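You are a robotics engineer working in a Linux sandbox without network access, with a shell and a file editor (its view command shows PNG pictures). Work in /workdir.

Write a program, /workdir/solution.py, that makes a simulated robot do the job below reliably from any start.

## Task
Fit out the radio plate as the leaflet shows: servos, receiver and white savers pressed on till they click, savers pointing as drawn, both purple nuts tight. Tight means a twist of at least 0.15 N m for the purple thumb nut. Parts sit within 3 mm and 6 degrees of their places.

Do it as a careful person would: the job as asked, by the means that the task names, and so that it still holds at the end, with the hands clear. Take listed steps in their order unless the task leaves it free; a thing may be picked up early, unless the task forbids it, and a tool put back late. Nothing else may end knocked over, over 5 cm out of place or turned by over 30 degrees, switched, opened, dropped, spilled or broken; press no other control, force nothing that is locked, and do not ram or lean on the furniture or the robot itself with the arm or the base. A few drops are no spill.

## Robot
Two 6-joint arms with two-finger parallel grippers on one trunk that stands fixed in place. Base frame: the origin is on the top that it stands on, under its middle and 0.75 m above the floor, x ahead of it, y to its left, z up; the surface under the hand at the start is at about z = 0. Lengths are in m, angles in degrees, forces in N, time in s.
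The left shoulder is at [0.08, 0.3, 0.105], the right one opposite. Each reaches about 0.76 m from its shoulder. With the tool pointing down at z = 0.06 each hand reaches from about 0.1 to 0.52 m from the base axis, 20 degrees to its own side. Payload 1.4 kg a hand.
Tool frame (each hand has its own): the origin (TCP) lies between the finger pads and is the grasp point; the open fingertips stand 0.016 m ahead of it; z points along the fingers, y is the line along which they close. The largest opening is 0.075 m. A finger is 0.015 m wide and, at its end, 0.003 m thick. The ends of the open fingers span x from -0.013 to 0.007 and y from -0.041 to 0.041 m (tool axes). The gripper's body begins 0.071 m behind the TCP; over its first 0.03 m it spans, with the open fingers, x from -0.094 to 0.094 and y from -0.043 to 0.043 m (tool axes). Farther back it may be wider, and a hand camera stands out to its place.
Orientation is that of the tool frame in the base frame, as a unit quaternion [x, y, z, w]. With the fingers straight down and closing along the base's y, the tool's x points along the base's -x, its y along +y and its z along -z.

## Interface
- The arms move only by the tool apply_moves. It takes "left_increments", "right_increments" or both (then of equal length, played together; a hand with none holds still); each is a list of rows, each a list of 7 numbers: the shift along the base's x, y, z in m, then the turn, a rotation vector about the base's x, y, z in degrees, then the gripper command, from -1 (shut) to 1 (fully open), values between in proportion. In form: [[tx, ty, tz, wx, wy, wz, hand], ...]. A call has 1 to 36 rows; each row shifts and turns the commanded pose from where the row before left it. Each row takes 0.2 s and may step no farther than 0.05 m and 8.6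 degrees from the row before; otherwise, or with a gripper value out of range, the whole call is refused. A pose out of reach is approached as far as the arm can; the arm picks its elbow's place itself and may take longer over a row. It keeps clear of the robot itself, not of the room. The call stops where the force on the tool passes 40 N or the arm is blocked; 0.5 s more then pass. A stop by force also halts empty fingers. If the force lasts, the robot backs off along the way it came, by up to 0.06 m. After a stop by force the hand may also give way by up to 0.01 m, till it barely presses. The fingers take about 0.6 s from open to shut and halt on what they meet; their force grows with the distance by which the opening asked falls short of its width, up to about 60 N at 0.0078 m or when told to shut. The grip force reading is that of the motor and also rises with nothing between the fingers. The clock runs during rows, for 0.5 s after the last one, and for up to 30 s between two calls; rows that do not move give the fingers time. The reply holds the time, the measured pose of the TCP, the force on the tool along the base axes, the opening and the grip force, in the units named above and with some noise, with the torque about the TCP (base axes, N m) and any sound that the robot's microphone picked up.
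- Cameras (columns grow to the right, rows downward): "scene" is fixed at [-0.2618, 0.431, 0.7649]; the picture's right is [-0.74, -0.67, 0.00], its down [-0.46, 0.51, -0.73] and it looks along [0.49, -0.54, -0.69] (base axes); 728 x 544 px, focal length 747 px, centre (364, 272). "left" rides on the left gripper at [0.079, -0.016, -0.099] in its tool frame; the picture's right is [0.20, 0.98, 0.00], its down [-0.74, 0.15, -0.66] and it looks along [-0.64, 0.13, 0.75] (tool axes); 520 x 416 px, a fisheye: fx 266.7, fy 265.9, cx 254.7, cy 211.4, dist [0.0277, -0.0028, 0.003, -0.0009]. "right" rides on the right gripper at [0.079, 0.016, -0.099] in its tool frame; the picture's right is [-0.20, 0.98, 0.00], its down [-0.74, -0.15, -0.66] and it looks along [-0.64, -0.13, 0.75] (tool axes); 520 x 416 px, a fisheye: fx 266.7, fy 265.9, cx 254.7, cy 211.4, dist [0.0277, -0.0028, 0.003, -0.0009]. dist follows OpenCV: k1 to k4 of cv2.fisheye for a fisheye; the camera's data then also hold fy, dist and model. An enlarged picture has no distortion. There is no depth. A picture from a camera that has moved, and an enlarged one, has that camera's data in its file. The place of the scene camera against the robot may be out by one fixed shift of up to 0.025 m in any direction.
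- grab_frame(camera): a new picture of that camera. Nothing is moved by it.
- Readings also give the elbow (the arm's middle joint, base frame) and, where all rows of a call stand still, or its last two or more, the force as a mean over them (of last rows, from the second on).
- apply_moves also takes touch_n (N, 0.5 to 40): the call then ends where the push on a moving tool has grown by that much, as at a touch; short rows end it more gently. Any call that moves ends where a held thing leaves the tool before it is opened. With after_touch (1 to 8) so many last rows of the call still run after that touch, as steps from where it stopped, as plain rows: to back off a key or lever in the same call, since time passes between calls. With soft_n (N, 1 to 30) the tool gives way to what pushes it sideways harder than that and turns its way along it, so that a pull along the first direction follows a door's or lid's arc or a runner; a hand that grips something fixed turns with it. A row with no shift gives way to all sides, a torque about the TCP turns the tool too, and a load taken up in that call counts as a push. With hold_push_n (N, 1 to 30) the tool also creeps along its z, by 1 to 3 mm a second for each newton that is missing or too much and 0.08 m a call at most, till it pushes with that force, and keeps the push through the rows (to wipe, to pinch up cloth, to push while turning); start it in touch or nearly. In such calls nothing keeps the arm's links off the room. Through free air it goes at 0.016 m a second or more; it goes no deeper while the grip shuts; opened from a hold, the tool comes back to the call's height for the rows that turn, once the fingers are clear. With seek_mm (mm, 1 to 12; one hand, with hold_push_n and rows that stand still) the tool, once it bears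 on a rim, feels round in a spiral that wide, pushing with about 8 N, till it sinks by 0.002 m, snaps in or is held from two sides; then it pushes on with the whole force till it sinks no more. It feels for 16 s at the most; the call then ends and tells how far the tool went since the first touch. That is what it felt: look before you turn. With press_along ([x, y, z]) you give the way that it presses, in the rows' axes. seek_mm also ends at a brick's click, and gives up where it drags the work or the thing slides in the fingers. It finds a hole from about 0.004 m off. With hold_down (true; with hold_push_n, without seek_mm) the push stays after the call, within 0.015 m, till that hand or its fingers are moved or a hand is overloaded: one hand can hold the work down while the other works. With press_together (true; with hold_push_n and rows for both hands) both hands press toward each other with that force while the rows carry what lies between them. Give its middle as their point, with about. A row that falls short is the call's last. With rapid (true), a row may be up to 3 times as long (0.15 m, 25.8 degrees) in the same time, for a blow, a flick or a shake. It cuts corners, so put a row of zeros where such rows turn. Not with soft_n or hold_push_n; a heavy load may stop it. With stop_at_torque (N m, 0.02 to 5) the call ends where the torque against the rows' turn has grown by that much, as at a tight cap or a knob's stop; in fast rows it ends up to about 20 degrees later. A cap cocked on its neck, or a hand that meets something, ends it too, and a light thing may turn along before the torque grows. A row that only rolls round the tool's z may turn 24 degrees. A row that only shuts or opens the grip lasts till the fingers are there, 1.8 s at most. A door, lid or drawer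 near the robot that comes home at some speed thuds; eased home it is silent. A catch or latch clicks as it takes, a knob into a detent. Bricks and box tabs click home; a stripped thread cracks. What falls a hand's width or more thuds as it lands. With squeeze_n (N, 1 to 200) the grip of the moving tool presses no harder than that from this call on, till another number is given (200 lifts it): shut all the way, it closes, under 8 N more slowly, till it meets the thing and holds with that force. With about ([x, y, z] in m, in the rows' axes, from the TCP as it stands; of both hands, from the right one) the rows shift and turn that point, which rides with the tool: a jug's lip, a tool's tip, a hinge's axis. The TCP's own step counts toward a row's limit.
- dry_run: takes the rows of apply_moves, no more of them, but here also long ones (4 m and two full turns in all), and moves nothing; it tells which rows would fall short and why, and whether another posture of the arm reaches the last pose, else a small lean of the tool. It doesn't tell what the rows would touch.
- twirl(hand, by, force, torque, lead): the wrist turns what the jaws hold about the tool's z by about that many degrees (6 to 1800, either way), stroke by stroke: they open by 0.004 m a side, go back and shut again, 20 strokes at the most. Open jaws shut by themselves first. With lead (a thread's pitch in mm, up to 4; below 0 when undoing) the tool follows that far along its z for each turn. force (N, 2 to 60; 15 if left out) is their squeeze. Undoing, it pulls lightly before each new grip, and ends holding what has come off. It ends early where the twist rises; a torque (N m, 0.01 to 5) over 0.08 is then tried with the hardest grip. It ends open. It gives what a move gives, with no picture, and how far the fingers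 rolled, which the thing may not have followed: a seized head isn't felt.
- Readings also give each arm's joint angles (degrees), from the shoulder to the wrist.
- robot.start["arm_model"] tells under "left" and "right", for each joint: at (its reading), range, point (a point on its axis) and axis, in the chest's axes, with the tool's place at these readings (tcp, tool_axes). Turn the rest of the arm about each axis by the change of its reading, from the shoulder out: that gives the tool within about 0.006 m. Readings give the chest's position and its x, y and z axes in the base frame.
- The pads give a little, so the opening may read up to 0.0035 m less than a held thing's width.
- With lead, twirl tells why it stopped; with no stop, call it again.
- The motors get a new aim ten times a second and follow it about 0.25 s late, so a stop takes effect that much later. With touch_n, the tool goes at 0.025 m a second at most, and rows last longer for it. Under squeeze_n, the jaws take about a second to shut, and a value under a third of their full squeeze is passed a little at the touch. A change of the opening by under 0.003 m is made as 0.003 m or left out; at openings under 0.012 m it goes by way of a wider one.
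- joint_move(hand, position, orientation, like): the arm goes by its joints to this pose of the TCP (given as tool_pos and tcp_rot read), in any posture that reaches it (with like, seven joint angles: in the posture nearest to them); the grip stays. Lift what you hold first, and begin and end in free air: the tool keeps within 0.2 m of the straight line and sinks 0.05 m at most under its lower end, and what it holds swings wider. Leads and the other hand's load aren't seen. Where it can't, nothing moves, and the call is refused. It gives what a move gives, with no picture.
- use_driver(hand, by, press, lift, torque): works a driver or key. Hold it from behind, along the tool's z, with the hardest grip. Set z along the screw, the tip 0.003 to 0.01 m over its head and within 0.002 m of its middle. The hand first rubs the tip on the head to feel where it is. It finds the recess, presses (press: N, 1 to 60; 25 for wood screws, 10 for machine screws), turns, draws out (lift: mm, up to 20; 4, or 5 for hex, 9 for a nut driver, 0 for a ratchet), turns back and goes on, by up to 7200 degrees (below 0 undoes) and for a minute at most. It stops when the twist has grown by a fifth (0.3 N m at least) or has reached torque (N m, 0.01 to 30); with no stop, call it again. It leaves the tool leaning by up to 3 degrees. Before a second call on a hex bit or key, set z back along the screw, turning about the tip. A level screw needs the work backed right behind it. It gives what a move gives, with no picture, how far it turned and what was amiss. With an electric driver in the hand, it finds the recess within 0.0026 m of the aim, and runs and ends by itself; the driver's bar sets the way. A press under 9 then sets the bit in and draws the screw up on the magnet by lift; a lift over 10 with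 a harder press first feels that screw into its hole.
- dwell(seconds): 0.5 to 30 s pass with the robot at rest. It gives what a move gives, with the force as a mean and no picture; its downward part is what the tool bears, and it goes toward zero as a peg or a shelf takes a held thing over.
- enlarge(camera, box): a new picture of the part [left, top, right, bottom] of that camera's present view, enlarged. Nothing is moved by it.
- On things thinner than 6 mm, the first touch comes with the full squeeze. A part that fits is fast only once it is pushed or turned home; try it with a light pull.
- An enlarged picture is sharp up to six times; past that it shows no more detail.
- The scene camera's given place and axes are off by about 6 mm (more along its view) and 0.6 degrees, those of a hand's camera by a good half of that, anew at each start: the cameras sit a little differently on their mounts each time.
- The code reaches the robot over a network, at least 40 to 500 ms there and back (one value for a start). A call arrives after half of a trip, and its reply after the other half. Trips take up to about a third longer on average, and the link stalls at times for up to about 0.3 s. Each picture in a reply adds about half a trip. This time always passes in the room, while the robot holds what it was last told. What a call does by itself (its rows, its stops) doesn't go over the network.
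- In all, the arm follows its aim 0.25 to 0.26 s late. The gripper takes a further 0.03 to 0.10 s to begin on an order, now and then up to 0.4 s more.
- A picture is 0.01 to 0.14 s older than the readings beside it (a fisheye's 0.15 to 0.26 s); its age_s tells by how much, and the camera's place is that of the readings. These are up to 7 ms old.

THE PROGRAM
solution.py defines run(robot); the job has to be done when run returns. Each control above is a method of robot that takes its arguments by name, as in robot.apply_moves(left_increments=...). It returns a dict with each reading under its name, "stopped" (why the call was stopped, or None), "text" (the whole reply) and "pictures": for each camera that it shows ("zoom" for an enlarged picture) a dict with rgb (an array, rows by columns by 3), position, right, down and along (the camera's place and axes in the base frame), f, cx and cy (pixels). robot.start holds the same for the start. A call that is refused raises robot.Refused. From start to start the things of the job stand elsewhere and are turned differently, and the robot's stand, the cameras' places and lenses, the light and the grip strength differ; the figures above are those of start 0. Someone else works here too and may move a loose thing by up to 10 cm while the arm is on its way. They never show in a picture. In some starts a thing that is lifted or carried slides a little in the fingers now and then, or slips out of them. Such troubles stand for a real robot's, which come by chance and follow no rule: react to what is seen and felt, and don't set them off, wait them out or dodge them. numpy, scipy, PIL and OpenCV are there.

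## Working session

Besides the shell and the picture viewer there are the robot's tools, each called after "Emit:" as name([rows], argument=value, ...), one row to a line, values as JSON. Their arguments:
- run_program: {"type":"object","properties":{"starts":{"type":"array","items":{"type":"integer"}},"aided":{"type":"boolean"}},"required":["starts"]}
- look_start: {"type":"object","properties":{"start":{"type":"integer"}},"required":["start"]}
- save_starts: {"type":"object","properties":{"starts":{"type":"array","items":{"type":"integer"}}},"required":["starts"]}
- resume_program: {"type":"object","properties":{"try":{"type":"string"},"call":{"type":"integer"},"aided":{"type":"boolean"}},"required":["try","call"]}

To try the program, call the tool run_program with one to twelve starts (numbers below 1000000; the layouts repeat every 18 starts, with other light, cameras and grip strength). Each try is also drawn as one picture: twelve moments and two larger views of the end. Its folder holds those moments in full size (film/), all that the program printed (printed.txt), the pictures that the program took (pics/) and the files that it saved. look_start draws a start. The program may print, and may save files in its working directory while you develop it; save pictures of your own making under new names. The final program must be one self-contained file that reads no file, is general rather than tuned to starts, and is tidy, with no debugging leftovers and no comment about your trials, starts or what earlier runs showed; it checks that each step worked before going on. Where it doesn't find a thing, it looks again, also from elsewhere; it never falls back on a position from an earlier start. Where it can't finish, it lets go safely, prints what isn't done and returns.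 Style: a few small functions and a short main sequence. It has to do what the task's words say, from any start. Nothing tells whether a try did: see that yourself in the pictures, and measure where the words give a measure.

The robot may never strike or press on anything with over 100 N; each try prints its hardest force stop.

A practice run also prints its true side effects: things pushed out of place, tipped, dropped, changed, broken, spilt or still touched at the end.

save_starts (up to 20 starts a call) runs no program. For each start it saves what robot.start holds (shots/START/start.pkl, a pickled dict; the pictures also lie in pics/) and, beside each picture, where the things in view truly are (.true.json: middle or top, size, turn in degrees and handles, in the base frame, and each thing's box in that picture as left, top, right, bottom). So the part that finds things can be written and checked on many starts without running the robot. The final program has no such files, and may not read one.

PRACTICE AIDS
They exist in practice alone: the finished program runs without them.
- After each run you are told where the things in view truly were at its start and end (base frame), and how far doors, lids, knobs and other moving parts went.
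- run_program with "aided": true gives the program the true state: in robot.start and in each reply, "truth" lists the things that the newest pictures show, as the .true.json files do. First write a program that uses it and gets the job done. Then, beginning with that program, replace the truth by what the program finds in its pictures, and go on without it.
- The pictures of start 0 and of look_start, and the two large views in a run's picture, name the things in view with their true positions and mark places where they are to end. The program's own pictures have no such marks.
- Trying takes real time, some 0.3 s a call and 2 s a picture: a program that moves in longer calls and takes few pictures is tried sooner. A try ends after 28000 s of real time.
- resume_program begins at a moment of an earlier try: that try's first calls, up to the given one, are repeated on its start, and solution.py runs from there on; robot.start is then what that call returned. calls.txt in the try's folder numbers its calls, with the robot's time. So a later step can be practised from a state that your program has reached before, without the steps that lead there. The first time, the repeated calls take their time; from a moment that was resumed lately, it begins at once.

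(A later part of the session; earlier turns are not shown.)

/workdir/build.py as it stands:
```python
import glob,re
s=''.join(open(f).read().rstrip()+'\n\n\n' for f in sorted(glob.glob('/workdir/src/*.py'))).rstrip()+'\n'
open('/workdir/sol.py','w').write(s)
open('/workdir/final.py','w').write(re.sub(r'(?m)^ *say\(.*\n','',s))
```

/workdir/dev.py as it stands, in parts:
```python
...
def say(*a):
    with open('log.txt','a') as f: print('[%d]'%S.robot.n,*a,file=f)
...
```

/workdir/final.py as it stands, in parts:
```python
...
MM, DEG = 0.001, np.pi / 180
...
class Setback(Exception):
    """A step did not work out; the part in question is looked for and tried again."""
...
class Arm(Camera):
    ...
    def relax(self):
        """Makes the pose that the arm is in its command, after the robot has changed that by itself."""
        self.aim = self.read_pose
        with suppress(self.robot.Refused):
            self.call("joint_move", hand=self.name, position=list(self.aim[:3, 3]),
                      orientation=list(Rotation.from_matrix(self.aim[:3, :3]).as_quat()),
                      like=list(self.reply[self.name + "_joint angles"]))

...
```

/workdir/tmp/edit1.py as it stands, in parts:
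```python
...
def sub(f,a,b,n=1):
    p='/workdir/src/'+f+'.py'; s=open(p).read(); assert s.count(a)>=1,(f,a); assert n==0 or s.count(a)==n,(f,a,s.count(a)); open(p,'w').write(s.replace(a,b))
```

```bash
cd /workdir; cat src/g_bench.py
```

```text
# ---------------------------------------------------------------- the bench: what is known, and how to look

FROM_AFAR, ON_TABLE = trust((6, 6, 0.5), (0.8, 0.8, 8)), trust((6, 6, 3), (0.8, 0.8, 8))
IN_HAND = trust((4, 0.5, 4), (1.5, 6, 1.5))
IN_FRONT = (np.abs(GRID[..., 0] - 0.25) < 0.17) & (np.abs(GRID[..., 1]) < 0.35)
VIEWING_RANGE = np.radians([[-95, -35, 55, 0, 0, -10], [40, 35, 135, 0, 0, 10]])
LOOKOUTS = ((0.38, 0.08), (0.38, 0.3), (0.14, 0.1), (0.3, -0.04), (0.25, 0.45))  # ahead, and out to the arm's side


class Bench:
    """The arms, the plate and the parts. The joints' offsets and the plate's pose are estimated together."""

    def __init__(self, robot, parts):
        self.parts, self.scene, self.arms = parts, Camera(robot, "scene"), [Arm(robot, "right"), Arm(robot, "left")]
        self.state, self.doubt = np.zeros(21), block_diag(*(arm.first_doubt() for arm in self.arms), np.eye(3))
        self.bare, self.plate_in_doubt = np.zeros(GRID_SIZE, bool), False
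        self.random = np.random.default_rng(0)

    @property
    def plate(self):
        return flat(*self.state[18:])

    def things(self, without=None):
        return [(PLATE, self.plate)] + [(part.shape, part.pose if part.place is None else self.plate @ part.place)
                                        for part in self.parts if part is not without and part.pose is not None]

    def obstacles(self, without=None):
        """The arms keep to the strip of table that they and the parts stand on."""
        sideways = [arm.foot[1] + 0.03 * arm.outward for arm in self.arms]
        sideways += [part.middle[1] for part in self.parts if part.pose is not None]
        strip = (GRID[..., 1] > min(sideways) - 0.04) & (GRID[..., 1] < max(sideways) + 0.04)
        robot = [(TRUNK, np.eye(4)), *((PEDESTAL, pose(arm.foot)) for arm in self.arms)]
        return Obstacles(robot + self.things(without), self.bare & strip)

    @property
    def fitted_plate(self):
        """The plate's model, with the edges hidden that the parts on it hide."""
        shape = copy(PLATE)
        shape.planes = PLATE.planes + [planes @ inv(part.place) for part in self.parts if part.place is not None
                                       for planes in part.shape.planes]
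        return shape

    def move(self, arm, goal):
        """Takes the arm to these joint angles through free air."""
        points, part = hand_points(arm.opening), None
        if arm.carry:
            part = arm.carry.part
            points = np.vstack([hand_points(round(arm.width, 3)), put(arm.carry.held, part.shape.hull)])
        if not arm.follow(route(arm, goal, self.obstacles(part), points)) or np.abs(arm.joints - goal).max() > 4 * DEG:
            raise Setback("a move was cut short")

    def park(self, arm):
        if not arm.parked:
            self.move(arm, PARKED)
            arm.parked = True

    def travel(self, arm, T, height=0.0):
        """Takes the tool to a pose, or to a height above it, after the other arm has made way."""
        self.park(self.arms[1 - self.arms.index(arm)])
        goal = arm.reaches(T, margin=DEG)
        if goal is None:
            raise Setback("out of reach")
        arm.parked = False
        self.move(arm, lifted(arm, goal, height))

    def face(self, arm, target, distance, roll=None):
        """Takes the arm to a safe posture in which the hand points at a target from about this far."""
        obstacles, choices = self.obstacles(), []
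        for q in self.random.uniform(*VIEWING_RANGE, (600, 6)):
            q[0], q[5] = q[0] * arm.outward, q[5] + (arm.joints[5] if roll is None else roll)
            ahead, aside, up = (target - linkage(arm.foot, q)[1][3]) @ turn(q[0] * Z)
            q[3] = np.arctan2(-ahead, -up) + np.pi - q[1] - q[2]
            q[4] = np.pi / 2 - np.arctan2(aside, np.hypot(ahead, up) - WRIST)
            q = np.clip(q - arm.offsets, *(JOINT_RANGE + [7 * DEG, -7 * DEG]).T) + arm.offsets
            T = tool_at(arm.foot, q)
            seen_at = put(inv(T), target) - [-0.03, 0, distance]
            if T[2, 3] > 0.15 and norm(seen_at) < 0.3:
                depth, risk = obstacles.risk(arm, q, hand_points(FULL_OPENING))
                wish = norm(seen_at / [0.02, 0.02, 0.04]) + np.arccos(-T[2, 2]) / (20 * DEG)
                choices.append((wish + 5 * risk + 1e3 * (depth > -0.03), q))
        if not choices:
            raise Setback("no place to look from")
        self.travel(arm, tool_at(arm.foot, min(choices, key=lambda choice: choice[0])[1]))

    def find_plate(self):
        """Finds the plate with the scene camera, swinging the arms out of its view if need be."""
        for swing, arm in product((45, -15), self.arms):
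            with suppress(Setback):
                return self.match_plate()
            arm.parked = False
            self.park(arm)
            self.travel(arm, tool_at(arm.foot, PARKED - [swing * DEG * arm.outward, 0, 0, 0, 0, 0]))
        return self.match_plate()

    def match_plate(self):
        """The plate's pose as the scene camera has it."""
        view, shape, prior = self.scene.picture(), self.fitted_plate, trust(15, (1, 1, 8))
        yaws = np.arange(0, 360, 10) * DEG
        match = max((recognise(shape, [flat(x, y, yaw) for yaw in yaws], view, 0.085, prior, finalists=3)
                     for x, y in product((0.12, 0.27, 0.42), np.arange(-0.4, 0.4, 0.15))),
                    key=lambda match: match.score * min(match.support, 250))
        guesses = [match.pose @ flat(x * MM, 0, yaw) for x in (0, -22, 22, -44, 44) for yaw in (0, np.pi)]
        match = recognise(shape, guesses, self.scene.zoom(put(match.pose, PLATE.hull), 0.05), 0.012, prior, finalists=6)
        view = self.scene.zoom(put(match.pose, PLATE.hull), 0.015)
        match = recognise(shape, [match.pose], view, 0.005, prior)
        if match.score < 0.45:
            raise Setback("the plate is not to be seen")
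        self.state[18:] = *match.pose[:2, 3], np.arctan2(*match.pose[1::-1, 0])
        self.doubt[18:], self.doubt[:, 18:] = 0, 0
        self.doubt[18:, 18:] = np.diag([0.015, 0.015, 0.7 * DEG]) ** 2
        return match.pose

    def learn(self, arm, plate_seen):
        """Kalman update from the plate as the arm has just seen it."""
        joints, foot = np.split(9 * self.arms.index(arm) + np.arange(9), [6])
        reading, tool_on_plate = arm.joints - arm.offsets, inv(plate_seen) @ arm.tool

        def error(x):
            return gap(tool_at(arm.given_foot + x[foot], reading + x[joints]), flat(*x[18:]) @ tool_on_plate)

        x, noise = self.state, np.linalg.inv(trust(0.7, 0.25))
        for k in range(4):
            J = np.array([(error(x + 1e-6 * e) - error(x)) / 1e-6 for e in np.eye(21)]).T
            if k == 0 and arm.calibrated:
                shifted = error(x) @ np.linalg.solve(J @ self.doubt @ J.T + noise, error(x)) > 60
                self.doubt[18:, 18:] += np.diag([1, 1, 10]) ** 2 * (0.02 if shifted else 0.0003) ** 2
            gain = self.doubt @ J.T @ np.linalg.inv(J @ self.doubt @ J.T + noise)
            x = self.state - gain @ (error(x) + J @ (self.state - x))
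        self.state, self.doubt = x, self.doubt - gain @ J @ self.doubt
        arm.offsets, arm.foot = x[joints], arm.given_foot + x[foot]
        return arm.tool @ inv(tool_on_plate)

    def see_plate(self, arm, reach=0.008, screens=(), near=None):
        """The plate's pose as this arm's camera has it; `near` is the place on it that matters."""
        deck = np.c_[rectangle(0, 0, 96, 44), np.full(4, DECK)] * MM
        if near is not None:
            deck[:, 0] = deck[:, 0].clip(*np.clip(near[0, 3], -0.04, 0.04) + [-0.056, 0.056])
        view = arm.zoom(put(self.plate, deck), reach)
        guesses, prior = [self.plate], trust(4, 1)
        if reach > 0.015:
            shifts = product(*[(0, -0.5 * reach, 0.5 * reach)[:3 if reach > 0.03 else 1]] * 2, (0, -0.012, 0.012))
            guesses = [pose(shift) @ self.plate @ flat(0, 0, yaw * DEG)
                       for shift in shifts for yaw in (0, -4, 4, -8, 8)]
            reach, prior = max(0.5 * reach, 0.02), trust(15, 4)
        shape, screens = self.fitted_plate, [*arm.screens, *screens]
        match = recognise(shape, guesses, view, reach, prior, screens, finalists=8)
        if match.score < 0.64:
            starts = [pose(3 * MM * way) @ self.plate for way in (0 * X, X, -X, Y, -Y, -Z)]
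            match = best_of([match, *(Match([(shape, view)], T, prior, None, screens) for T in starts)])
        self.plate_in_doubt = match.score < 0.55 or match.support < 60
        if match.score < (0.5 if len(guesses) > 1 else 0.45) or match.support < 60:
            raise Setback("the plate is not where it was")
        return self.learn(arm, match.pose)

    def calibrate(self, arm):
        """Learns the arm's offsets from several views of the plate, and fixes those that would shift the map."""
        if arm.calibrated:
            return
        arm.find_mount()
        reaches = [0.08, 0.04, 0.02, 0.02, 0.02, 0.02]
        for roll, distance in [(0, 0.2), (-45, 0.16), (-90, 0.12), (10, 0.12), (50, 0.2), (90, 0.12)] * 2:
            with suppress(Setback):
                if reaches:
                    self.face(arm, put(self.plate, DECK * MM * Z), distance, roll * DEG)
                    self.see_plate(arm, reaches[0])
                    reaches.pop(0)
        if reaches:
            raise Setback("the plate is not to be seen")
        for k in 9 * self.arms.index(arm) + np.array([0, 6, 7]):
            self.doubt = self.doubt - np.outer(self.doubt[k], self.doubt[k]) / self.doubt[k, k]
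        arm.calibrated = True

    def map_table(self, camera):
        """Adds the table that a camera sees to the map of what is bare; gives the picture and the table's pixels."""
        view, known = camera.picture(), self.bare if self.bare.any() else IN_FRONT
        wood = wood_in(view, GRID[known], camera.clear_pixels(view))
        seen = cv2.erode(np.uint8(view.sample(wood, GRID, False) & view.overlooks(GRID)), disc(6 * MM))
        labels = cv2.connectedComponents(seen)[1]
        self.bare |= np.isin(labels, labels[known & (seen > 0)])
        self.bare |= cv2.dilate(height_map(self.things()), disc(14 * MM)) > 0
        return view, wood

    def survey(self, camera):
        """Looks for the parts that are missing, and for those whose places show empty."""
        view, wood = self.map_table(camera)
        for part in self.parts:
            if part.place is None and not any(arm.carry and arm.carry.part is part for arm in self.arms):
                spots = patches(view, wood, part.colour, part.shape)
                if part.pose is None:
                    self.identify(camera, part, spots)
                elif view.sample(wood, part.middle, False) and all(norm(spot - part.middle) > 0.025 for spot in spots):
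                    self.identify(camera, part, [part.middle, *spots])

    def identify(self, camera, part, spots):
        """Takes a closer look at the spots where nothing is known to be, for the one that has the part's shape."""
        taken, best, reach = height_map(self.things(part)) > 0, 0.56, max(0.012, part.radius / 2)
        known = [put(T, shape.middle) for shape, T in self.things(part)]
        for spot in [spot for spot in spots if not taken[cells(spot[None])]][:4]:
            view = camera.zoom([spot], part.radius + reach + 0.004)
            match = recognise(part.shape, part.lyings(spot), view, reach, FROM_AFAR, camera.screens, finalists=8)
            say('identify', part.name, spot / MM, '%.2f/%d' % (match.score, match.support))
            middle = put(match.pose, part.shape.middle)
            if match.merit > best and all(norm(middle - other) > 0.018 for other in known):
                part.pose, best = part.levelled(match.pose), match.merit
            if best > 0.65:
                return

    def search(self, parts):
        """Looks about, with one camera after the other, till these parts are found."""
        self.survey(self.scene)
        for arm, lookout in product(self.arms, LOOKOUTS):
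            if all(part.pose is not None for part in parts):
                return
            self.look_out(arm, *lookout)
            self.survey(self.scene)

    def look_out(self, arm, ahead, out):
        self.calibrate(arm)
        self.face(arm, np.array([ahead, out * arm.outward, 0]), 0.22)
        self.survey(arm)

    def look_about(self, arm):
        for lookout in LOOKOUTS[:3]:
            self.look_out(arm, *lookout)

    def get_ready(self):
        """Finds the plate, ties the right arm and the scene camera to it, and finds the parts."""
        arm, scene_on_plate = self.arms[0], inv(self.find_plate()) @ self.scene.mount
        self.scene.mount = self.plate @ scene_on_plate
        self.map_table(self.scene)
        self.calibrate(arm)
        self.park(arm)
        self.scene.mount = self.plate @ scene_on_plate
        self.bare[:] = False
        self.survey(self.scene)
        self.look_about(arm)
        self.search(self.parts)

    def take_stock(self):
        """Gets the arms out of the way and looks where things are now."""
        for arm in self.arms:
            self.park(arm)
        for afresh in (False, True):
            if self.plate_in_doubt and self.arms[0].calibrated:
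                with suppress(Setback):
                    if afresh:
                        self.park(self.arms[0])
                        self.find_plate()
                    self.face(self.arms[0], put(self.plate, DECK * MM * Z), 0.16)
                    self.see_plate(self.arms[0], 0.025)

    def see_loose(self, arm, part, reach=0.02):
        """Measures a part on the table from close by."""
        view, before = arm.zoom(put(part.pose, part.shape.hull), reach), part.pose
        guesses = [raised(turned(before, yaw * DEG * Z, part.middle), z * MM) for yaw in (0, -8, 8) for z in (0, -5, 5)]
        match = recognise(part.shape, guesses, view, reach, ON_TABLE, arm.screens, finalists=6)
        other = recognise(part.shape, part.lyings(part.middle), view, reach, ON_TABLE, arm.screens, finalists=8)
        say('loose', part.name, '%.2f %.2f' % (match.score, other.score), gap(match.pose, other.pose) / U)
        match = other if other.score > match.score + 0.03 else match
        part.pose = part.rolled_as_printed(part.levelled(match.pose), view) if match.merit > 0.45 else None
        if part.pose is None or norm(gap(before, part.pose)[3:]) > 20 * DEG:
            raise Setback("it does not lie as it did")

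    def see_held(self, arm, part, held):
        """The part's pose in the tool's frame."""
        view = arm.zoom(put(arm.tool @ held, part.shape.hull), 6 * MM)
        view.pose = arm.mount
        screens = [(fingers_shape(arm.width), np.eye(4)), (PLATE, inv(arm.tool) @ self.plate)]
        match = recognise(part.shape, [held], view, 3 * MM, IN_HAND, screens, held)
        if match.score < 0.6:
            guesses = [turned(raised(held, z * MM), pitch * DEG * Y, 10 * MM * Z)
                       for z in (-5, 0, 5) for pitch in range(-30, 31, 6)]
            match = best_of([match, recognise(part.shape, guesses, view, 8 * MM, IN_HAND, screens, held)])
        if part.swivels:
            match = swivelled(part.shape, match, view, IN_HAND, screens)
        if match.score < 0.4 or part.swivels and match.support < 135:
            raise Setback("it is not in the fingers as it should be")
        return match.pose

    def see_placed(self, arm, part, place):
        """Checks a part that has been let go at its place; how far it is from the camera is the least sure."""
        plate = self.see_plate(arm, screens=[(part.shape, self.plate @ place)], near=place)
        view = arm.zoom(put(plate @ place, part.shape.hull), 8 * MM)
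        guesses = [raised(plate @ place, z * MM) for z in (0, 5, 10)]
        screens = [*arm.screens, (PLATE, plate)]
        match = recognise(part.shape, guesses, view, 4 * MM, trust(4, 4), screens)
        if part.swivels:
            match = swivelled(part.shape, match, view, trust(4, (1, 1, 4)), screens)
        part.pose = self.plate @ inv(plate) @ match.pose
        off, ray = gap(plate @ place, match.pose), unit(match.pose[:3, 3] - view.eye)
        say('placed', off / U, norm(off[:3] - 0.6 * (off[:3] @ ray) * ray) / MM)
        if norm(off[:3] - 0.6 * (off[:3] @ ray) * ray) > 3 * MM or norm(off[3:]) > 5 * DEG:
            raise Setback("it does not lie in its place")
```

```bash
cd /workdir; cat src/i_carry.py src/j_nuts.py src/k_main.py
```

```text
# ---------------------------------------------------------------- picking and placing

OVER_THE_STUDS = 0.1
AIMS = np.vstack([np.zeros((4, 2)), circle(0, 0, 0.8, 4), circle(0, 0, 1.5, 6)]) * MM


class Carry:
    """A part that an arm has picked up. `seen` is its pose in the tool's frame as the camera has it."""

    def __init__(self, bench, part, arm, grasp, lean, twist):
        self.bench, self.part, self.arm, self.grasp = bench, part, arm, grasp
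        arm.opening, self.depth_error, self.clicks_before = grasp.opening, 0.0, arm.clicks
        bench.travel(arm, raised(askew(arm, part.pose @ grasp.pose, lean, twist), 0.03))
        bench.see_loose(arm, part)
        taken_at, too_deep = self.take(lean, twist)
        say('too deep %.1f' % (too_deep / MM))
        if grasp in part.fitting_grasps and abs(too_deep) > 4.5 * MM:
            arm.glide(taken_at, 3 * MM)
            self.let_go(0.016)
            part.pose = raised(part.pose, max(too_deep, -2 * MM))
            self.take(lean, twist)

    def take(self, lean, twist):
        """Grips and lifts the part; gives where the tool took it, and how much too deep it is in the fingers."""
        arm, part, grasp = self.arm, self.part, self.grasp
        T = askew(arm, part.pose @ grasp.pose, lean, twist)
        arm.land(raised(T, 0.014), 1.2 * MM)
        arm.lower(T)
        arm.grip(0)
        if abs(arm.width - grasp.width + MM) > 3 * MM:
            raise Setback("the grasp missed")
        meant = inv(askew(arm, part.pose @ grasp.pose, lean, 0)) @ part.pose
        arm.carry, self.seen, taken_at = self, meant, arm.tool
        arm.glide(raised(taken_at, 0.03))
        self.look()
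        return taken_at, (taken_at @ (self.seen - meant))[2, 3]

    @property
    def held(self):
        return pose(self.depth_error * unit(self.seen[:3, 3] - self.arm.mount[:3, 3])) @ self.seen

    @property
    def clicked(self):
        return self.arm.clicks > self.clicks_before

    def look(self):
        self.seen = self.bench.see_held(self.arm, self.part, self.seen)

    def let_go(self, room):
        self.arm.carry = None
        self.arm.grip(self.arm.width + room)
        self.arm.glide(raised(self.arm.tool, 0.033))

    def draw_out(self, height):
        """Lifts the part; a nut is first turned back, in case its thread has caught."""
        arm = self.arm
        if self.part.threaded:
            arm.glide(turned(arm.tool, 12 * DEG * Z, (arm.tool @ self.held)[:3, 3]))
        arm.glide(raised(arm.tool, height), 3 * MM)

    def set_down(self, T):
        arm = self.arm
        self.bench.travel(arm, raised(T, 0.03) @ inv(self.held))
        with suppress(Setback):
            self.look()
            arm.land(raised(T, 0.005) @ inv(self.held), 3 * MM)
        arm.glide(raised(T, -0.002) @ inv(self.held), 2 * MM)
        arm.relax()
        self.part.pose = T
        self.let_go(0.016)

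    def put_aside(self):
        """Sets the part down on a free spot, in whichever way suits the arm best."""
        part, obstacles = self.part, self.bench.obstacles(self.part)
        places = [T for spot in free_spots(obstacles, part) for T in part.lyings(spot, part.rests)]
        if not places:
            raise Setback("no room to put it down")
        self.set_down(min(places, key=lambda T: stance_cost(self.arm, T @ inv(self.held), self.grasp, obstacles, 0.03)))

    def offset(self, place):
        """Looks how the part stands against a place on the plate."""
        self.look()
        self.plate = self.bench.see_plate(self.arm, screens=[(self.part.shape, self.arm.tool @ self.seen)], near=place)
        return gap(place, inv(self.plate) @ self.arm.tool @ self.held)

    def approach(self, place):
        """Brings the part high over its place, and from there straight down."""
        T = self.bench.plate @ place @ inv(self.held)
        self.bench.travel(self.arm, raised(T, self.part.entry + 0.012), T[2, 3] - place[2, 3] + OVER_THE_STUDS)
        self.offset(place)
        self.part.pose = self.bench.plate @ place
        self.arm.glide(raised(self.plate @ place, self.part.entry + 0.012) @ inv(self.held))

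    def line_up(self, place, aim):
        """Holds the part just over the mouth of its place; gives its height."""
        for attempt in range(4):
            self.arm.land(self.plate @ pose((*aim, self.part.entry + 0.003)) @ place @ inv(self.held), 0.6 * MM)
            off = self.offset(place)
            if norm(off[:2] - aim) < (0.8 + 0.15 * attempt) * MM and norm(off[3:]) < 2 * DEG:
                break
        return off[2]

    def enter(self, place):
        """Feeds the part into the mouth of its place, and gives its height there.

        If it catches, it stands on the rim, which tells how far the camera is out; it is lifted for another try."""
        arm, entry = self.arm, self.part.entry
        inside = entry - (MM if self.part.threaded else min(3 * MM, entry / 3))
        for aim in AIMS:
            height = self.line_up(place, aim)
            arm.glide(raised(arm.tool, entry - height - 0.006), 1.5 * MM)
            *aside, height = self.offset(place)[:3]
            if norm(aside) < 4 * MM and height < inside:
                return height
            if norm(aside) < 4 * MM and abs(height - entry) > MM:
                self.depth_error = np.clip(self.depth_error + 1.2 * (height - entry), -3 * MM, 4 * MM)
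            self.draw_out(max(0, entry - height) + 0.004)
        raise Setback("it does not go in")

    def seat(self, place):
        """Takes the part down to its seat."""
        for _ in range(2):
            height = self.enter(place)
            self.arm.glide(raised(self.arm.tool, -height - 0.002), 3 * MM)
            self.arm.press(12 if self.part.clicks else 4)
            if self.clicked or norm(self.offset(place)[:3]) < 5 * MM:
                return
            self.draw_out(self.part.entry + 0.004)
        raise Setback("it does not go home")

    def take_higher(self):
        """Lets the seated part settle and grips it higher up, in case the fingertips bear on the plate."""
        higher = raised(self.arm.tool, 3.5 * MM)
        self.arm.grip(self.grasp.opening)
        self.arm.glide(raised(higher, 0.012), 3 * MM)
        self.arm.land(higher, 1 * MM, 3)
        self.arm.grip(0)
        self.arm.glide(raised(self.arm.tool, -2 * MM), 1.5 * MM)

    def click(self):
        """Pushes harder and harder till the part clicks."""
        for push, force in enumerate((18, 24, 18, 24, 30)):
            if push == 2 and not self.clicked:
                self.take_higher()
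            if not self.clicked:
                self.arm.press(force)


def fetch(bench, part, place):
    """Gets the part into a hand that can put it in its place. A grasp counts as poor till it has served."""
    for _ in range(6):
        bench.search([part])
        if part.pose is None:
            raise Setback("it is not to be found")
        arm, grasp, slant, stop = plan(bench.arms, part, bench.plate @ place, bench.obstacles(part))
        say('PLAN', part.name, arm.name, grasp.tilt, slant, None if stop is None else stop[:3, 3] / MM)
        if not arm.calibrated:
            bench.look_about(arm)
            continue
        doubt = 5 + grasp.drawback
        part.discourage(grasp, doubt)
        carry = Carry(bench, part, arm, grasp, *slant)
        if stop is None:
            return carry
        carry.set_down(stop)
        part.discourage(grasp, -doubt)
    raise Setback("no good hold on it")


def fit(bench, part, place):
    """Puts a part in its place, presses it home, and checks that it stays there."""
    carry = fetch(bench, part, place)
    arm, obstacles = carry.arm, bench.obstacles(part)
    place = min(part.twins(place), key=lambda twin: stance_cost(
        arm, bench.plate @ twin @ inv(carry.held), carry.grasp, obstacles, part.entry + 0.012))
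    carry.approach(place)
    carry.seat(place)
    if part.clicks:
        carry.click()
    carry.let_go(0.008)
    if part.clicks and not carry.clicked:
        raise Setback("it has not clicked")
    if part.swivels or not part.clicks:
        bench.see_placed(arm, part, place)
    part.place = place
# ---------------------------------------------------------------- the nuts

TWIST_LOOSE, TWIST_TIGHT, NOTCH = 0.18, 0.38, 3 * DEG


def stroke_for(bench, arm, nut, place, held, lift=0.0):
    """The longest run of places, a notch apart, through which the arm can turn a nut clockwise."""
    obstacles, longest, run, roll = bench.obstacles(nut), [], [], -np.inf
    for angle in np.arange(0, 600 * DEG, NOTCH):
        T = bench.plate @ raised(place, 1.5 * MM) @ flat(0, 0, -angle) @ inv(held)
        roll, last_roll = joints_for(arm.foot, T)[5], roll
        free = abs(roll) < 100 * DEG and stance_cost(arm, T, nut.grasps[0], obstacles, 0 if run else lift) < 7
        run = (run if roll > last_roll else []) + [place @ flat(0, 0, -angle)] if free else []
        longest = max(longest, run, key=len)
    return longest


def wind(arm, poses):
    """Turns the tool through the poses: briskly, but notch by notch while it feels a twist.

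    Gives the angle turned, and whether the nut came tight."""
    path, k, easy, stiff, hard = [joints_for(arm.foot, T) for T in poses], 1, 0, 0, 0
    while k < len(path) and hard < 2 and stiff < 12:
        if easy < 3:
            arm.follow([path[k]])
            twist = arm.reply[arm.name + "_moment"][2]
            say('twist', k, twist)
            easy, stiff = (easy + 1, 0) if twist < TWIST_LOOSE else (0, stiff + 1)
            k, hard = k + 1, hard + 1 if twist > TWIST_TIGHT else 0
        else:
            arm.follow(path[k:k + 4] + path[k + 4:-1:2] + path[-1:], stop_at_torque=0.25)
            k, easy = max(k + 1, np.abs(np.array(path)[:, 5] - arm.joints[5]).argmin() + 2), 0
    arm.relax()
    return k * NOTCH, hard == 2


def start_nut(bench, nut, place):
    """Sets a nut on its stud and gives it a first turn."""
    carry = fetch(bench, nut, place)
    stroke = stroke_for(bench, carry.arm, nut, place, carry.held, 0.022)
    if not stroke:
        raise Setback("no room to turn it")
    carry.approach(stroke[0])
    height = carry.enter(stroke[0])
    nut.place = place
    nut.turned, _ = wind(carry.arm, [raised(carry.plate @ T, height - 0.002) @ inv(carry.held) for T in stroke])
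    carry.let_go(0.016)


def turn_nut(bench, nut):
    """One stroke on a nut that is on its stud; tells whether it came tight."""
    choices = [(arm, grasp, stroke_for(bench, arm, nut, nut.place, inv(grasp.pose)))
               for arm in bench.arms for grasp in nut.grasps[:3]]
    arm, grasp, stroke = max(choices, key=lambda c: len(c[2]) * (3 - 2 * c[0].parked) / (1 + abs(c[1].tilt) / 30))
    if not stroke:
        raise Setback("no room to turn it")
    bench.calibrate(arm)
    arm.opening = grasp.opening
    start = bench.plate @ stroke[0] @ grasp.pose
    bench.travel(arm, start, start[2, 3] + 0.024)
    plate = bench.see_plate(arm, near=nut.place)
    poses = [raised(plate @ place @ grasp.pose, max(0.5, 2 - 0.2 * k) * MM) for k, place in enumerate(stroke)]
    arm.land(poses[0], 1 * MM, 3)
    arm.grip(0)
    if abs(arm.width - grasp.width + MM) > 3 * MM:
        raise Setback("the grasp missed")
    angle, tight = wind(arm, poses)
    nut.turned += angle
    say('NUT', nut.place[1, 3], round(nut.turned / DEG), tight)
    arm.grip(grasp.opening)
    arm.glide(raised(arm.tool, 0.022))
    return tight


def tighten(bench, nuts):
    """Runs the nuts down by turns, since the bar would tip on the battery, and tries each once more at the end."""
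    for _ in range(2):
        loose = list(nuts)
        while loose:
            nut = min(loose, key=lambda nut: nut.turned)
            if nut.turned > 10 * 2 * np.pi:
                raise Setback("a nut does not come tight")
            if turn_nut(bench, nut):
                if nut.turned < 4 * 2 * np.pi:
                    raise Setback("a nut binds before it is down")
                loose.remove(nut)


# ---------------------------------------------------------------- the job

TRIES = 20


def recover(bench):
    """Backs off, looks about and puts down what is still held."""
    for arm in bench.arms:
        if not arm.carry or arm.carry.part.place is not None or arm.width < 4 * MM:
            arm.carry = None
            arm.grip(max(arm.opening, arm.width + 0.012))
        if not arm.parked:
            arm.relax()
            arm.joint_play = JOINT_PLAY.copy()
            if arm.carry:
                arm.carry.draw_out(0.03)
            else:
                arm.glide(raised(arm.tool, 0.03))
    bench.take_stock()
    for carry in [arm.carry for arm in bench.arms if arm.carry]:
        carry.put_aside()


def attempt(bench, name, step, *arguments):
    """Runs a step, and again after each setback."""
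    for number in range(TRIES):
        try:
            if number:
                recover(bench)
            return step(bench, *arguments)
        except Setback as setback:
            say('SETBACK', setback)
            print(f"Setback with {name}: {setback}.")
    raise Setback("too many setbacks")


def run(robot):
    parts = [servo("blue"), servo("red"), receiver(), battery(), bar(), nut(), nut(), saver(), saver()]
    steering, throttle, radio, pack, clamp, *nuts, first_saver, second_saver = parts
    steps = [("finding the plate and the parts", Bench.get_ready),
             ("the steering servo", fit, steering, in_plate(-74, 0, 16)),
             ("the speed servo", fit, throttle, in_plate(-30, 0, 16)),
             ("the receiver", fit, radio, in_plate(14, 0, 43.5)),
             ("the battery", fit, pack, in_plate(66, 0, 43.5)),
             ("the battery bar", fit, clamp, in_plate(66, 0, 72.5)),
             ("the first nut", start_nut, nuts[0], in_plate(66, 35, 80.5)),
             ("the second nut", start_nut, nuts[1], in_plate(66, -35, 80.5)),
             ("tightening the nuts", tighten, nuts),
             ("the steering saver", fit, first_saver, in_plate(-74, -10, 56)),
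             ("the speed saver", fit, second_saver, in_plate(-30, -10, 56))]
    bench = Bench(robot, parts)
    try:
        while steps:
            attempt(bench, *steps[0])
            steps.pop(0)
        print("The radio plate is fitted out.")
    except (Setback, robot.Refused) as trouble:
        print(f"Not done ({trouble}): {', '.join(name for name, *_ in steps)}.")
        with suppress(Setback, robot.Refused):
            recover(bench)
    for arm in bench.arms:
        with suppress(Setback, robot.Refused):
            bench.park(arm)
```

```bash
cd /workdir; cp -r src tmp/src_v10; cd tmp; python3 - <<'EOF'
from edit1 import sub
sub('d_arm', '''            if abs(missed) < 2.5 * MM:
                return
            if missed < -9 * MM:
                raise Setback("something is in the way")
            goal = raised''', '''            if missed < -9 * MM:
                raise Setback("something is in the way")
            if self.reply[self.name + "_contact_force"][2] > 7:
                return self.relax()
            if abs(missed) < 2.5 * MM:
                return
            goal = raised''')
sub('d_arm', '''"""Glides down to T, and makes up for the height that the joints miss by sticking or slipping."""''',
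 '''"""Glides down to T or till it bears on something, making up for the height that the joints miss."""''')
EOF
cd ..; python3 build.py; grep -n "def lower" -A16 final.py; wc -l final.py; cat solution.py; cat src/a_geometry.py | head -40
```

```text
685:    def lower(self, T):
686-        """Glides down to T or till it bears on something, making up for the height that the joints miss."""
687-        goal = T
688-        for _ in range(3):
689-            self.glide(goal, 3 * MM)
690-            missed = T[2, 3] - self.tool[2, 3]
691-            if missed < -9 * MM:
692-                raise Setback("something is in the way")
693-            if self.reply[self.name + "_contact_force"][2] > 7:
694-                return self.relax()
695-            if abs(missed) < 2.5 * MM:
696-                return
697-            goal = raised(goal, 0.6 * np.clip(missed, -6 * MM, 6 * MM))
698-
699-    def press(self, force):
700-        """Pushes straight down for a moment: each joint is led by as much as its share of the force bends it."""
701-        rest, lead = self.command, -jacobian(self.foot, self.joints)[2] * force / STIFFNESS
1683 final.py
import sys; sys.path.insert(0,'/workdir')
import dev
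def run(robot): dev.go(robot,limit=1500)
"""Fits out the radio plate: servos, receiver, battery, bar, thumb nuts and servo savers.

Models of the parts are matched to the edges in enlarged pictures. The plate serves to calibrate
the arms, and every part is measured in the fingers, against the plate, before it is put in.
"""
from contextlib import suppress
from copy import copy
from functools import cached_property, lru_cache
from itertools import product

import cv2
import numpy as np
from scipy.linalg import block_diag
from scipy.ndimage import distance_transform_edt, median_filter
from scipy.spatial import ConvexHull
from scipy.spatial.distance import cdist
from scipy.spatial.transform import Rotation

MM, DEG = 0.001, np.pi / 180
X, Y, Z = np.eye(3)


class Setback(Exception):
    """A step did not work out; the part in question is looked for and tried again."""


# ---------------------------------------------------------------- poses

def turn(vector):
    return cv2.Rodrigues(np.asarray(vector, float))[0]


def pose(place=(0, 0, 0), axes=np.eye(3)):
    T = np.eye(4)
    T[:3, :3], T[:3, 3] = axes, place
    return T


def flat(x, y, yaw=0.0, z=0.0):
    return pose((x, y, z), turn(yaw * Z))
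```

```bash
cd /workdir; cat src/c_vision.py; sed -n 40,200p src/a_geometry.py
```

```text
# ---------------------------------------------------------------- matching models to pictures

def given_pose(picture):
    u, _, v = np.linalg.svd(np.c_[picture["right"], picture["down"], picture["along"]])
    return pose(picture["position"], u @ v)


class View:
    """A picture with its lens and the camera's pose."""

    def __init__(self, picture, camera_pose):
        self.rgb, self.pose = picture["rgb"], camera_pose
        self.focal = np.array([picture["f"], picture.get("fy", picture["f"])])
        self.centre = np.array([picture["cx"], picture["cy"]])
        self.size = np.array(self.rgb.shape[1::-1])
        self.fisheye = np.r_[picture["dist"][::-1], 1] if picture.get("model") == "fisheye" else None
        self.edge_maps = {}

    @cached_property
    def tones(self):
        """Lightness, redness and blueness."""
        root = np.sqrt(cv2.GaussianBlur(self.rgb.astype(np.float32), (0, 0), 0.9) + 6)
        red, green, blue, light = *root.transpose(2, 0, 1), root.mean(2)
        return np.dstack([light, 18 * (red - green) / light, 18 * (blue - (red + green) / 2) / light])

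    @cached_property
    def colour(self):
        """Hue and strength of colour as a complex number, made up for what bright light washes out."""
        return (self.tones[..., 1] + 1j * self.tones[..., 2]) / (16.4 - self.tones[..., 0].clip(8)) ** 0.42

    @property
    def eye(self):
        return self.pose[:3, 3]

    def pixels(self, points):
        local = (np.asarray(points) - self.eye) @ self.pose[:3, :3]
        if self.fisheye is None:
            return local[..., :2] / np.maximum(local[..., 2:], 1e-6) * self.focal + self.centre
        angle = np.arctan2(norm(local[..., :2]), local[..., 2])[..., None]
        return unit(local[..., :2]) * angle * np.polyval(self.fisheye, angle ** 2) * self.focal + self.centre

    def ray(self, pixel):
        off = (np.asarray(pixel) - self.centre) / self.focal
        if self.fisheye is None:
            return self.pose[:3, :3] @ unit(np.r_[off, 1])
        angle = norm(off)
        for _ in range(5):
            angle = norm(off) / np.polyval(self.fisheye, angle ** 2)
        return self.pose[:3, :3] @ np.r_[unit(off) * np.sin(angle), np.cos(angle)]

    def on_level(self, pixel, z):
        ray = self.ray(pixel)
        return self.eye + ray / max(ray[2] / (z - self.eye[2]), 0.1)

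    def inside(self, pixels):
        return np.all((pixels > 3) & (pixels < self.size - 4), axis=-1)

    def overlooks(self, points):
        """Whether these points on the table are seen steeply enough."""
        return norm((points - self.eye)[..., :2]) < 2 * self.eye[2]

    def sample(self, image, points, outside):
        """The image's values where these points show."""
        pixels = self.pixels(points)
        column, row = np.moveaxis(pixels.round().clip(0, self.size - 1).astype(int), -1, 0)
        return np.where(self.inside(pixels), image[row, column], outside)

    def edge_map(self, scale):
        """For twelve directions, how clearly an edge runs across each, at a coarser scale."""
        if scale not in self.edge_maps:
            small = cv2.resize(cv2.GaussianBlur(self.tones, (0, 0), 0.5 * scale), None, fx=1 / scale, fy=1 / scale,
                               interpolation=cv2.INTER_AREA)
            gx, gy = cv2.Sobel(small, -1, 1, 0) / 8, cv2.Sobel(small, -1, 0, 1) / 8
            maps = np.array([norm(gx * np.cos(a) + gy * np.sin(a)) for a in np.arange(12) * np.pi / 12], np.float32)
            maps = np.maximum(maps - 0.7 * np.roll(maps, 6, 0), 0)
            self.edge_maps[scale] = maps / (maps + 0.6)
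        return self.edge_maps[scale]


def hidden(points, eye, shape):
    """Which points the shape's solids hide from the eye, all in the shape's frame."""
    result = np.zeros(len(points), bool)
    for planes in shape.planes:
        rate = (eye - points) @ planes[:, :3].T + 1e-12
        crossing = -(points @ planes[:, :3].T + planes[:, 3]) / rate
        result |= np.where(rate < 0, crossing, 0).max(1).clip(0) < np.where(rate > 0, crossing, 1).min(1).clip(None, 1)
    return result


def visible_edges(shape, T, view, screens=()):
    """Points on the edges that show: their places, pixels, directions in the picture, and weights."""
    eye, edges = put(inv(T), view.eye), shape.edges
    facing = [((eye - edges[:, :3]) * edges[:, k:k + 3]).sum(1) > 0 for k in (6, 9)]
    outline = facing[0] != facing[1]
    weights = edges[:, 13] * np.where(outline, 1, 0.5 * (facing[0] & facing[1]) * edges[:, 12])
    edges, outline, weights = edges[weights > 0], outline[weights > 0, None], weights[weights > 0]
    outward = (edges[:, 6:9] + edges[:, 9:12]) / (1 + (edges[:, 6:9] * edges[:, 9:12]).sum(1))[:, None]
    grazing = np.cross(edges[:, 3:6], eye - edges[:, :3])
    bulge = unit(np.where(outline, grazing * np.sign((grazing * outward).sum(1))[:, None], outward))
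    points = put(T, edges[:, :3] + edges[:, 14:] * (bulge - outward))
    pixels = view.pixels(points)
    keep = view.inside(pixels) & ~hidden(edges[:, :3] + outward * 0.25 * MM, eye, shape)
    for screen, screen_pose in screens:
        keep &= ~hidden(put(inv(screen_pose), points), put(inv(screen_pose), view.eye), screen)
    along = unit(view.pixels(points + 1e-4 * edges[:, 3:6] @ T[:3, :3].T) - pixels)
    return points[keep], pixels[keep], along[keep], weights[keep]


def nearest_edges(view, pixels, along, spread):
    """How far across each expected edge the picture's edge lies, and how clear that is."""
    reach = int(2.5 * spread) + 3
    steps = np.arange(-reach, reach + 1.0)
    line = pixels[:, None] + steps[:, None] * (along[:, None, ::-1] * [-1, 1])
    profile = sum(cv2.remap(view.tones, (line + k * along[:, None]).astype(np.float32), None, cv2.INTER_LINEAR,
                            borderMode=cv2.BORDER_REPLICATE) for k in (-1.5, 0, 1.5)) / 3
    slope = norm(profile[:, 2:] - profile[:, :-2]) / 2
    before, here, after = slope[:, :-2], slope[:, 1:-1], slope[:, 2:]
    clear = np.where((here >= before) & (here > after), here ** 2 / (here ** 2 + 0.13), 0)
    offsets = steps[2:-2] + np.clip(0.5 * (before - after) / np.minimum(before - 2 * here + after, -1e-6), -0.5, 0.5)
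    best = np.arange(len(pixels)), (clear * np.exp(-0.5 * (steps[2:-2] / spread) ** 2)).argmax(1)
    return offsets[best], clear[best]


class Match:
    """A model's pose, drawn to the edges of pictures from `start`; `prior` tells how well `expected` is known."""

    def __init__(self, sightings, start, prior, expected=None, screens=(), spreads=(7, 4.5, 3, 2, 1.4, 1.2, 1.2)):
        self.pose, self.score, self.support, self.info = start, 0.0, 0.0, prior
        for spread in spreads:
            rows = [self.compare(shape, view, screens, spread) for shape, view in sightings]
            slopes, offsets, clear, weights = (np.concatenate(column) for column in zip(*rows))
            if weights.sum() < 8:
                self.score = 0.0
                return
            pull, step = prior @ gap(self.pose, start if expected is None else expected), np.zeros(6)
            for _ in range(5):
                w = weights * clear / (1 + ((offsets - slopes @ step) / (0.6 * spread)) ** 2) ** 2 / (1.5 * spread) ** 2
                self.info = slopes.T @ (slopes * w[:, None]) + prior
                step = np.linalg.solve(self.info, slopes.T @ (w * offsets) + pull)
            self.pose, self.support = nudge(self.pose, step), weights.sum()
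            self.score = (weights * clear * np.exp(-0.5 * (offsets - slopes @ step) ** 2)).sum() / self.support

    @property
    def merit(self):
        """The score, which counts for less where little of the model is in sight."""
        return self.score * min(1, self.support / 110)

    @property
    def evidence(self):
        """How much more of the model is borne out than would be by chance."""
        return (self.score - 0.3) * self.support

    def compare(self, shape, view, screens, spread):
        points, pixels, along, weights = visible_edges(shape, self.pose, view, screens)
        if not len(points):
            return np.zeros((0, 6)), weights, weights, weights
        across = along[:, ::-1] * [-1, 1]
        slopes = ((view.pixels(points + 1e-5 * np.eye(3)[:, None]) - pixels) * across).sum(2).T / 1e-5
        offsets, clear = nearest_edges(view, pixels, along, spread)
        return np.c_[slopes, np.cross(points - self.pose[:3, 3], slopes)], offsets, clear, weights


def best_of(matches):
    return max(matches, key=lambda match: match.score)


def swivelled(shape, match, view, prior, screens):
    """The best match among all turns of a matched pose about its own axis."""
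    starts = [match.pose @ flat(0, 0, yaw * DEG) for yaw in range(0, 360, 8)]
    return max((Match([(shape, view)], T, prior, None, screens) for T in starts), key=lambda other: other.evidence)


def slide(shape, T, view, reach, scale, screens=()):
    """Slides the model's edges over the picture: the best overlap, and the pixel where its middle then lies."""
    _, pixels, along, weights = visible_edges(shape, T, view, screens)
    middle, maps, r = view.pixels(put(T, shape.middle)), view.edge_map(scale), int(reach / scale) + 1
    if weights.sum() < 8:
        return 0.0, middle
    directions = np.round(np.arctan2(along[:, 0], -along[:, 1]) / np.pi * 12).astype(int) % 12
    cells, index = np.unique(np.c_[directions, ((pixels + 0.5) / scale).astype(int)], axis=0, return_inverse=True)
    total = np.zeros((2 * r + 1, 2 * r + 1), np.float32)
    for (direction, x, y), weight in zip(cells, np.bincount(index.ravel(), weights)):
        window = maps[direction, max(0, y - r):y + r + 1, max(0, x - r):x + r + 1]
        total[max(0, r - y):, max(0, r - x):][:window.shape[0], :window.shape[1]] += weight * window
    y, x = np.unravel_index(total.argmax(), total.shape)
    return total[y, x] / (weights.sum() + 10), middle + (np.array([x, y]) - r) * scale


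def recognise(shape, guesses, view, reach, prior, screens=(), expected=None, finalists=4):
    """The best match among guessed poses, each of which may be off sideways by `reach` metres."""
    pixels_per_metre = view.focal[0] / norm(put(guesses[0], shape.middle) - view.eye)
    scale = int(np.clip(pixels_per_metre * np.ptp(shape.hull, axis=0).max() / 45, 1, 6))
    ranked = []
    for T in guesses:
        overlap, pixel = slide(shape, T, view, reach * pixels_per_metre, scale, screens)
        middle = put(T, shape.middle)
        ranked.append((overlap, pose(view.on_level(pixel, middle[2]) - middle) @ T))
    ranked.sort(key=lambda entry: -entry[0])
    return best_of(Match([(shape, view)], T, prior, expected, screens) for _, T in ranked[:finalists])


# ---------------------------------------------------------------- telling things by their colour

HUES = {"wood": (-62, 20, 0), "blue": (119, 25, 0.6), "purple": (35, 30, 0.9), "red": (-31, 10, 2.2),
        "orange": (-55, 11, 3.7), "yellow": (-82, 15, 3.3), "green": (-150, 35, 0.5)}  # hue, leeway, least strength


def surroundings(image):
    small = cv2.resize(image.astype(np.float32), None, fx=0.25, fy=0.25, interpolation=cv2.INTER_AREA)
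    return cv2.resize(median_filter(small, 13), image.shape[::-1])


def coloured(view, name):
    light, blueness, strength = view.tones[..., 0], view.tones[..., 2], np.abs(view.colour)
    if name == "white":
        return (blueness > 0.55 * surroundings(blueness)) & (light > surroundings(light))
    hue, leeway, least = HUES[name]
    strong = strength > (1.4 * surroundings(strength)).clip(0.7 * least, least)
    return strong & (np.abs(np.angle(view.colour * np.exp(-1j * hue * DEG))) < leeway * DEG)


def wood_in(view, table_points, clear):
    """Those of the clear pixels that are coloured as the table is at these points."""
    light, colour = view.tones[..., 0], view.colour
    samples = view.sample(colour, table_points, 0)[view.sample(clear & coloured(view, "wood"), table_points, False)]
    if len(samples) < 500:
        return np.zeros(light.shape, bool)
    ratio = colour / np.percentile(np.abs(samples), 60) / np.exp(1j * np.median(np.angle(samples)))
    strongest = 1.45 + (light - 13.5).clip(0) / 2
    return clear & (np.abs(np.angle(ratio)) < 14 * DEG) & (np.abs(ratio) > 0.7) & (np.abs(ratio) < strongest)


def patches(view, wood, colour, shape):
    """Places where a patch of the colour and about the shape's size lies amid wood, the likeliest first."""
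    mask = cv2.morphologyEx(coloured(view, colour).astype(np.uint8), cv2.MORPH_CLOSE, np.ones((3, 3)))
    count, labels, stats, middles = cv2.connectedComponentsWithStats(mask)
    area, found = ConvexHull(shape.hull).area / 4, []
    for k in np.flatnonzero(stats[1:, 4] > 12) + 1:
        place = view.on_level(middles[k], 0.01)
        pixels_per_metre = view.focal[0] / norm(place - view.eye)
        size = stats[k, 4] / pixels_per_metre ** 2 / area
        if 0.15 < size < 2 and -0.05 < place[0] < 0.7 and abs(place[1]) < 0.8 and view.overlooks(place):
            distance = cv2.distanceTransform((labels != k).astype(np.uint8), cv2.DIST_L2, 3) / pixels_per_metre
            amid_wood = wood[(distance > 6 * MM) & (distance < 14 * MM)].mean()
            found += [(amid_wood * min(size, 1 / size), place)] * int(amid_wood > (0.55 if colour == "white" else 0.3))
    return [place for _, place in sorted(found, key=lambda entry: -entry[0])]


    return pose((x, y, z), turn(yaw * Z))


def inv(T):
    return pose(-T[:3, :3].T @ T[:3, 3], T[:3, :3].T)


def put(T, points):
    return np.asarray(points) @ T[:3, :3].T + T[:3, 3]


def gap(A, B):
    """The shift and the turn that take pose A to pose B."""
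    return np.r_[B[:3, 3] - A[:3, 3], Rotation.from_matrix(B[:3, :3] @ A[:3, :3].T).as_rotvec()]


def nudge(T, step):
    return pose(T[:3, 3] + step[:3], turn(step[3:]) @ T[:3, :3])


def raised(T, height):
    return pose(T[:3, 3] + height * Z, T[:3, :3])


def turned(T, vector, about):
    return pose(about, turn(vector)) @ pose(-np.asarray(about)) @ T


def norm(vectors):
    return np.linalg.norm(vectors, axis=-1)


def unit(vectors):
    return vectors / (norm(vectors)[..., None] + 1e-12)


def trust(shift_mm, turn_deg):
    """Information matrix of a pose that is known to within these standard deviations."""
    return np.diag(np.r_[np.ones(3) * shift_mm * MM, np.ones(3) * turn_deg * DEG] ** -2.0)


# ---------------------------------------------------------------- kinematics

FOOT = np.array([0.06, 0.3, 0.105])
JOINT_RANGE = np.radians([[-145, 145], [-88, 118], [22, 175], [-88, 88], [2, 178], [-118, 118]])
SHOULDER, UPPER_ARM, FOREARM, WRIST = 0.02, 0.264, np.array([0.245, 0, 0.06]), 0.074
WRIST_TO_TCP = np.array([-0.044, 0, -0.1663])
DOWN = np.diag([-1.0, 1, -1])


def linkage(foot, q):
    """Pose of the tool, and a point on each joint's axis with that axis."""
    base = turn(q[0] * Z)
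    upper = base @ turn(q[1] * Y)
    fore = upper @ turn((q[2] - np.pi / 2) * Y)
    wrist = fore @ turn((q[3] - np.pi / 2) * Y)
    hand = wrist @ turn((np.pi / 2 - q[4]) * X) @ turn(-q[5] * Z)
    points = np.cumsum([foot, SHOULDER * base[:, 0], UPPER_ARM * upper[:, 2], fore @ FOREARM,
                        -WRIST * wrist[:, 2], np.zeros(3)], axis=0)
    axes = np.array([Z, base[:, 1], base[:, 1], base[:, 1], -wrist[:, 0], -hand[:, 2]])
    return pose(points[5] + hand @ WRIST_TO_TCP, hand @ DOWN), points, axes


def tool_at(foot, q):
    return linkage(foot, q)[0]


def jacobian(foot, q):
    T, points, axes = linkage(foot, q)
    return np.vstack([np.cross(axes, T[:3, 3] - points).T, axes.T])


def joints_for(foot, T):
    """Joint angles for a tool pose; out of reach, the elbow comes out straight and so out of range."""
    hand = T[:3, :3] @ DOWN
    centre = T[:3, 3] - hand @ WRIST_TO_TCP - foot
    swing = np.arctan2(centre[1], centre[0])
    M = turn(-swing * Z) @ hand
    pitch = np.arctan2(M[0, 2], M[2, 2])
    out = np.hypot(centre[0], centre[1]) - SHOULDER + WRIST * np.sin(pitch)
    up = centre[2] + WRIST * np.cos(pitch)
    a, b, d = UPPER_ARM, np.hypot(FOREARM[0], FOREARM[2]), np.hypot(out, up)
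    at_shoulder, at_elbow, sideways = np.arccos(np.clip(
        [(a * a + d * d - b * b) / (2 * a * d), (a * a + b * b - d * d) / (2 * a * b), -M[1, 2]], -1, 1))
    shoulder = np.arctan2(out, up) - at_shoulder
    elbow = np.pi - at_elbow + np.arctan2(FOREARM[2], FOREARM[0])
    return np.array([swing, shoulder, elbow, pitch + np.pi - shoulder - elbow, sideways,
                     -np.arctan2(M[1, 0], M[1, 1])])
```

```bash
cd /workdir; cp final.py solution.py; cp final.py tmp/final_v11.py; python3 -m pyflakes solution.py 2>/dev/null; grep -c "say(" solution.py; awk 'length>120' solution.py | wc -l; python3 -c "print([s%18 for s in range(400,412)])"
```

```text
0
0
[4, 5, 6, 7, 8, 9, 10, 11, 12, 13, 14, 15]
```

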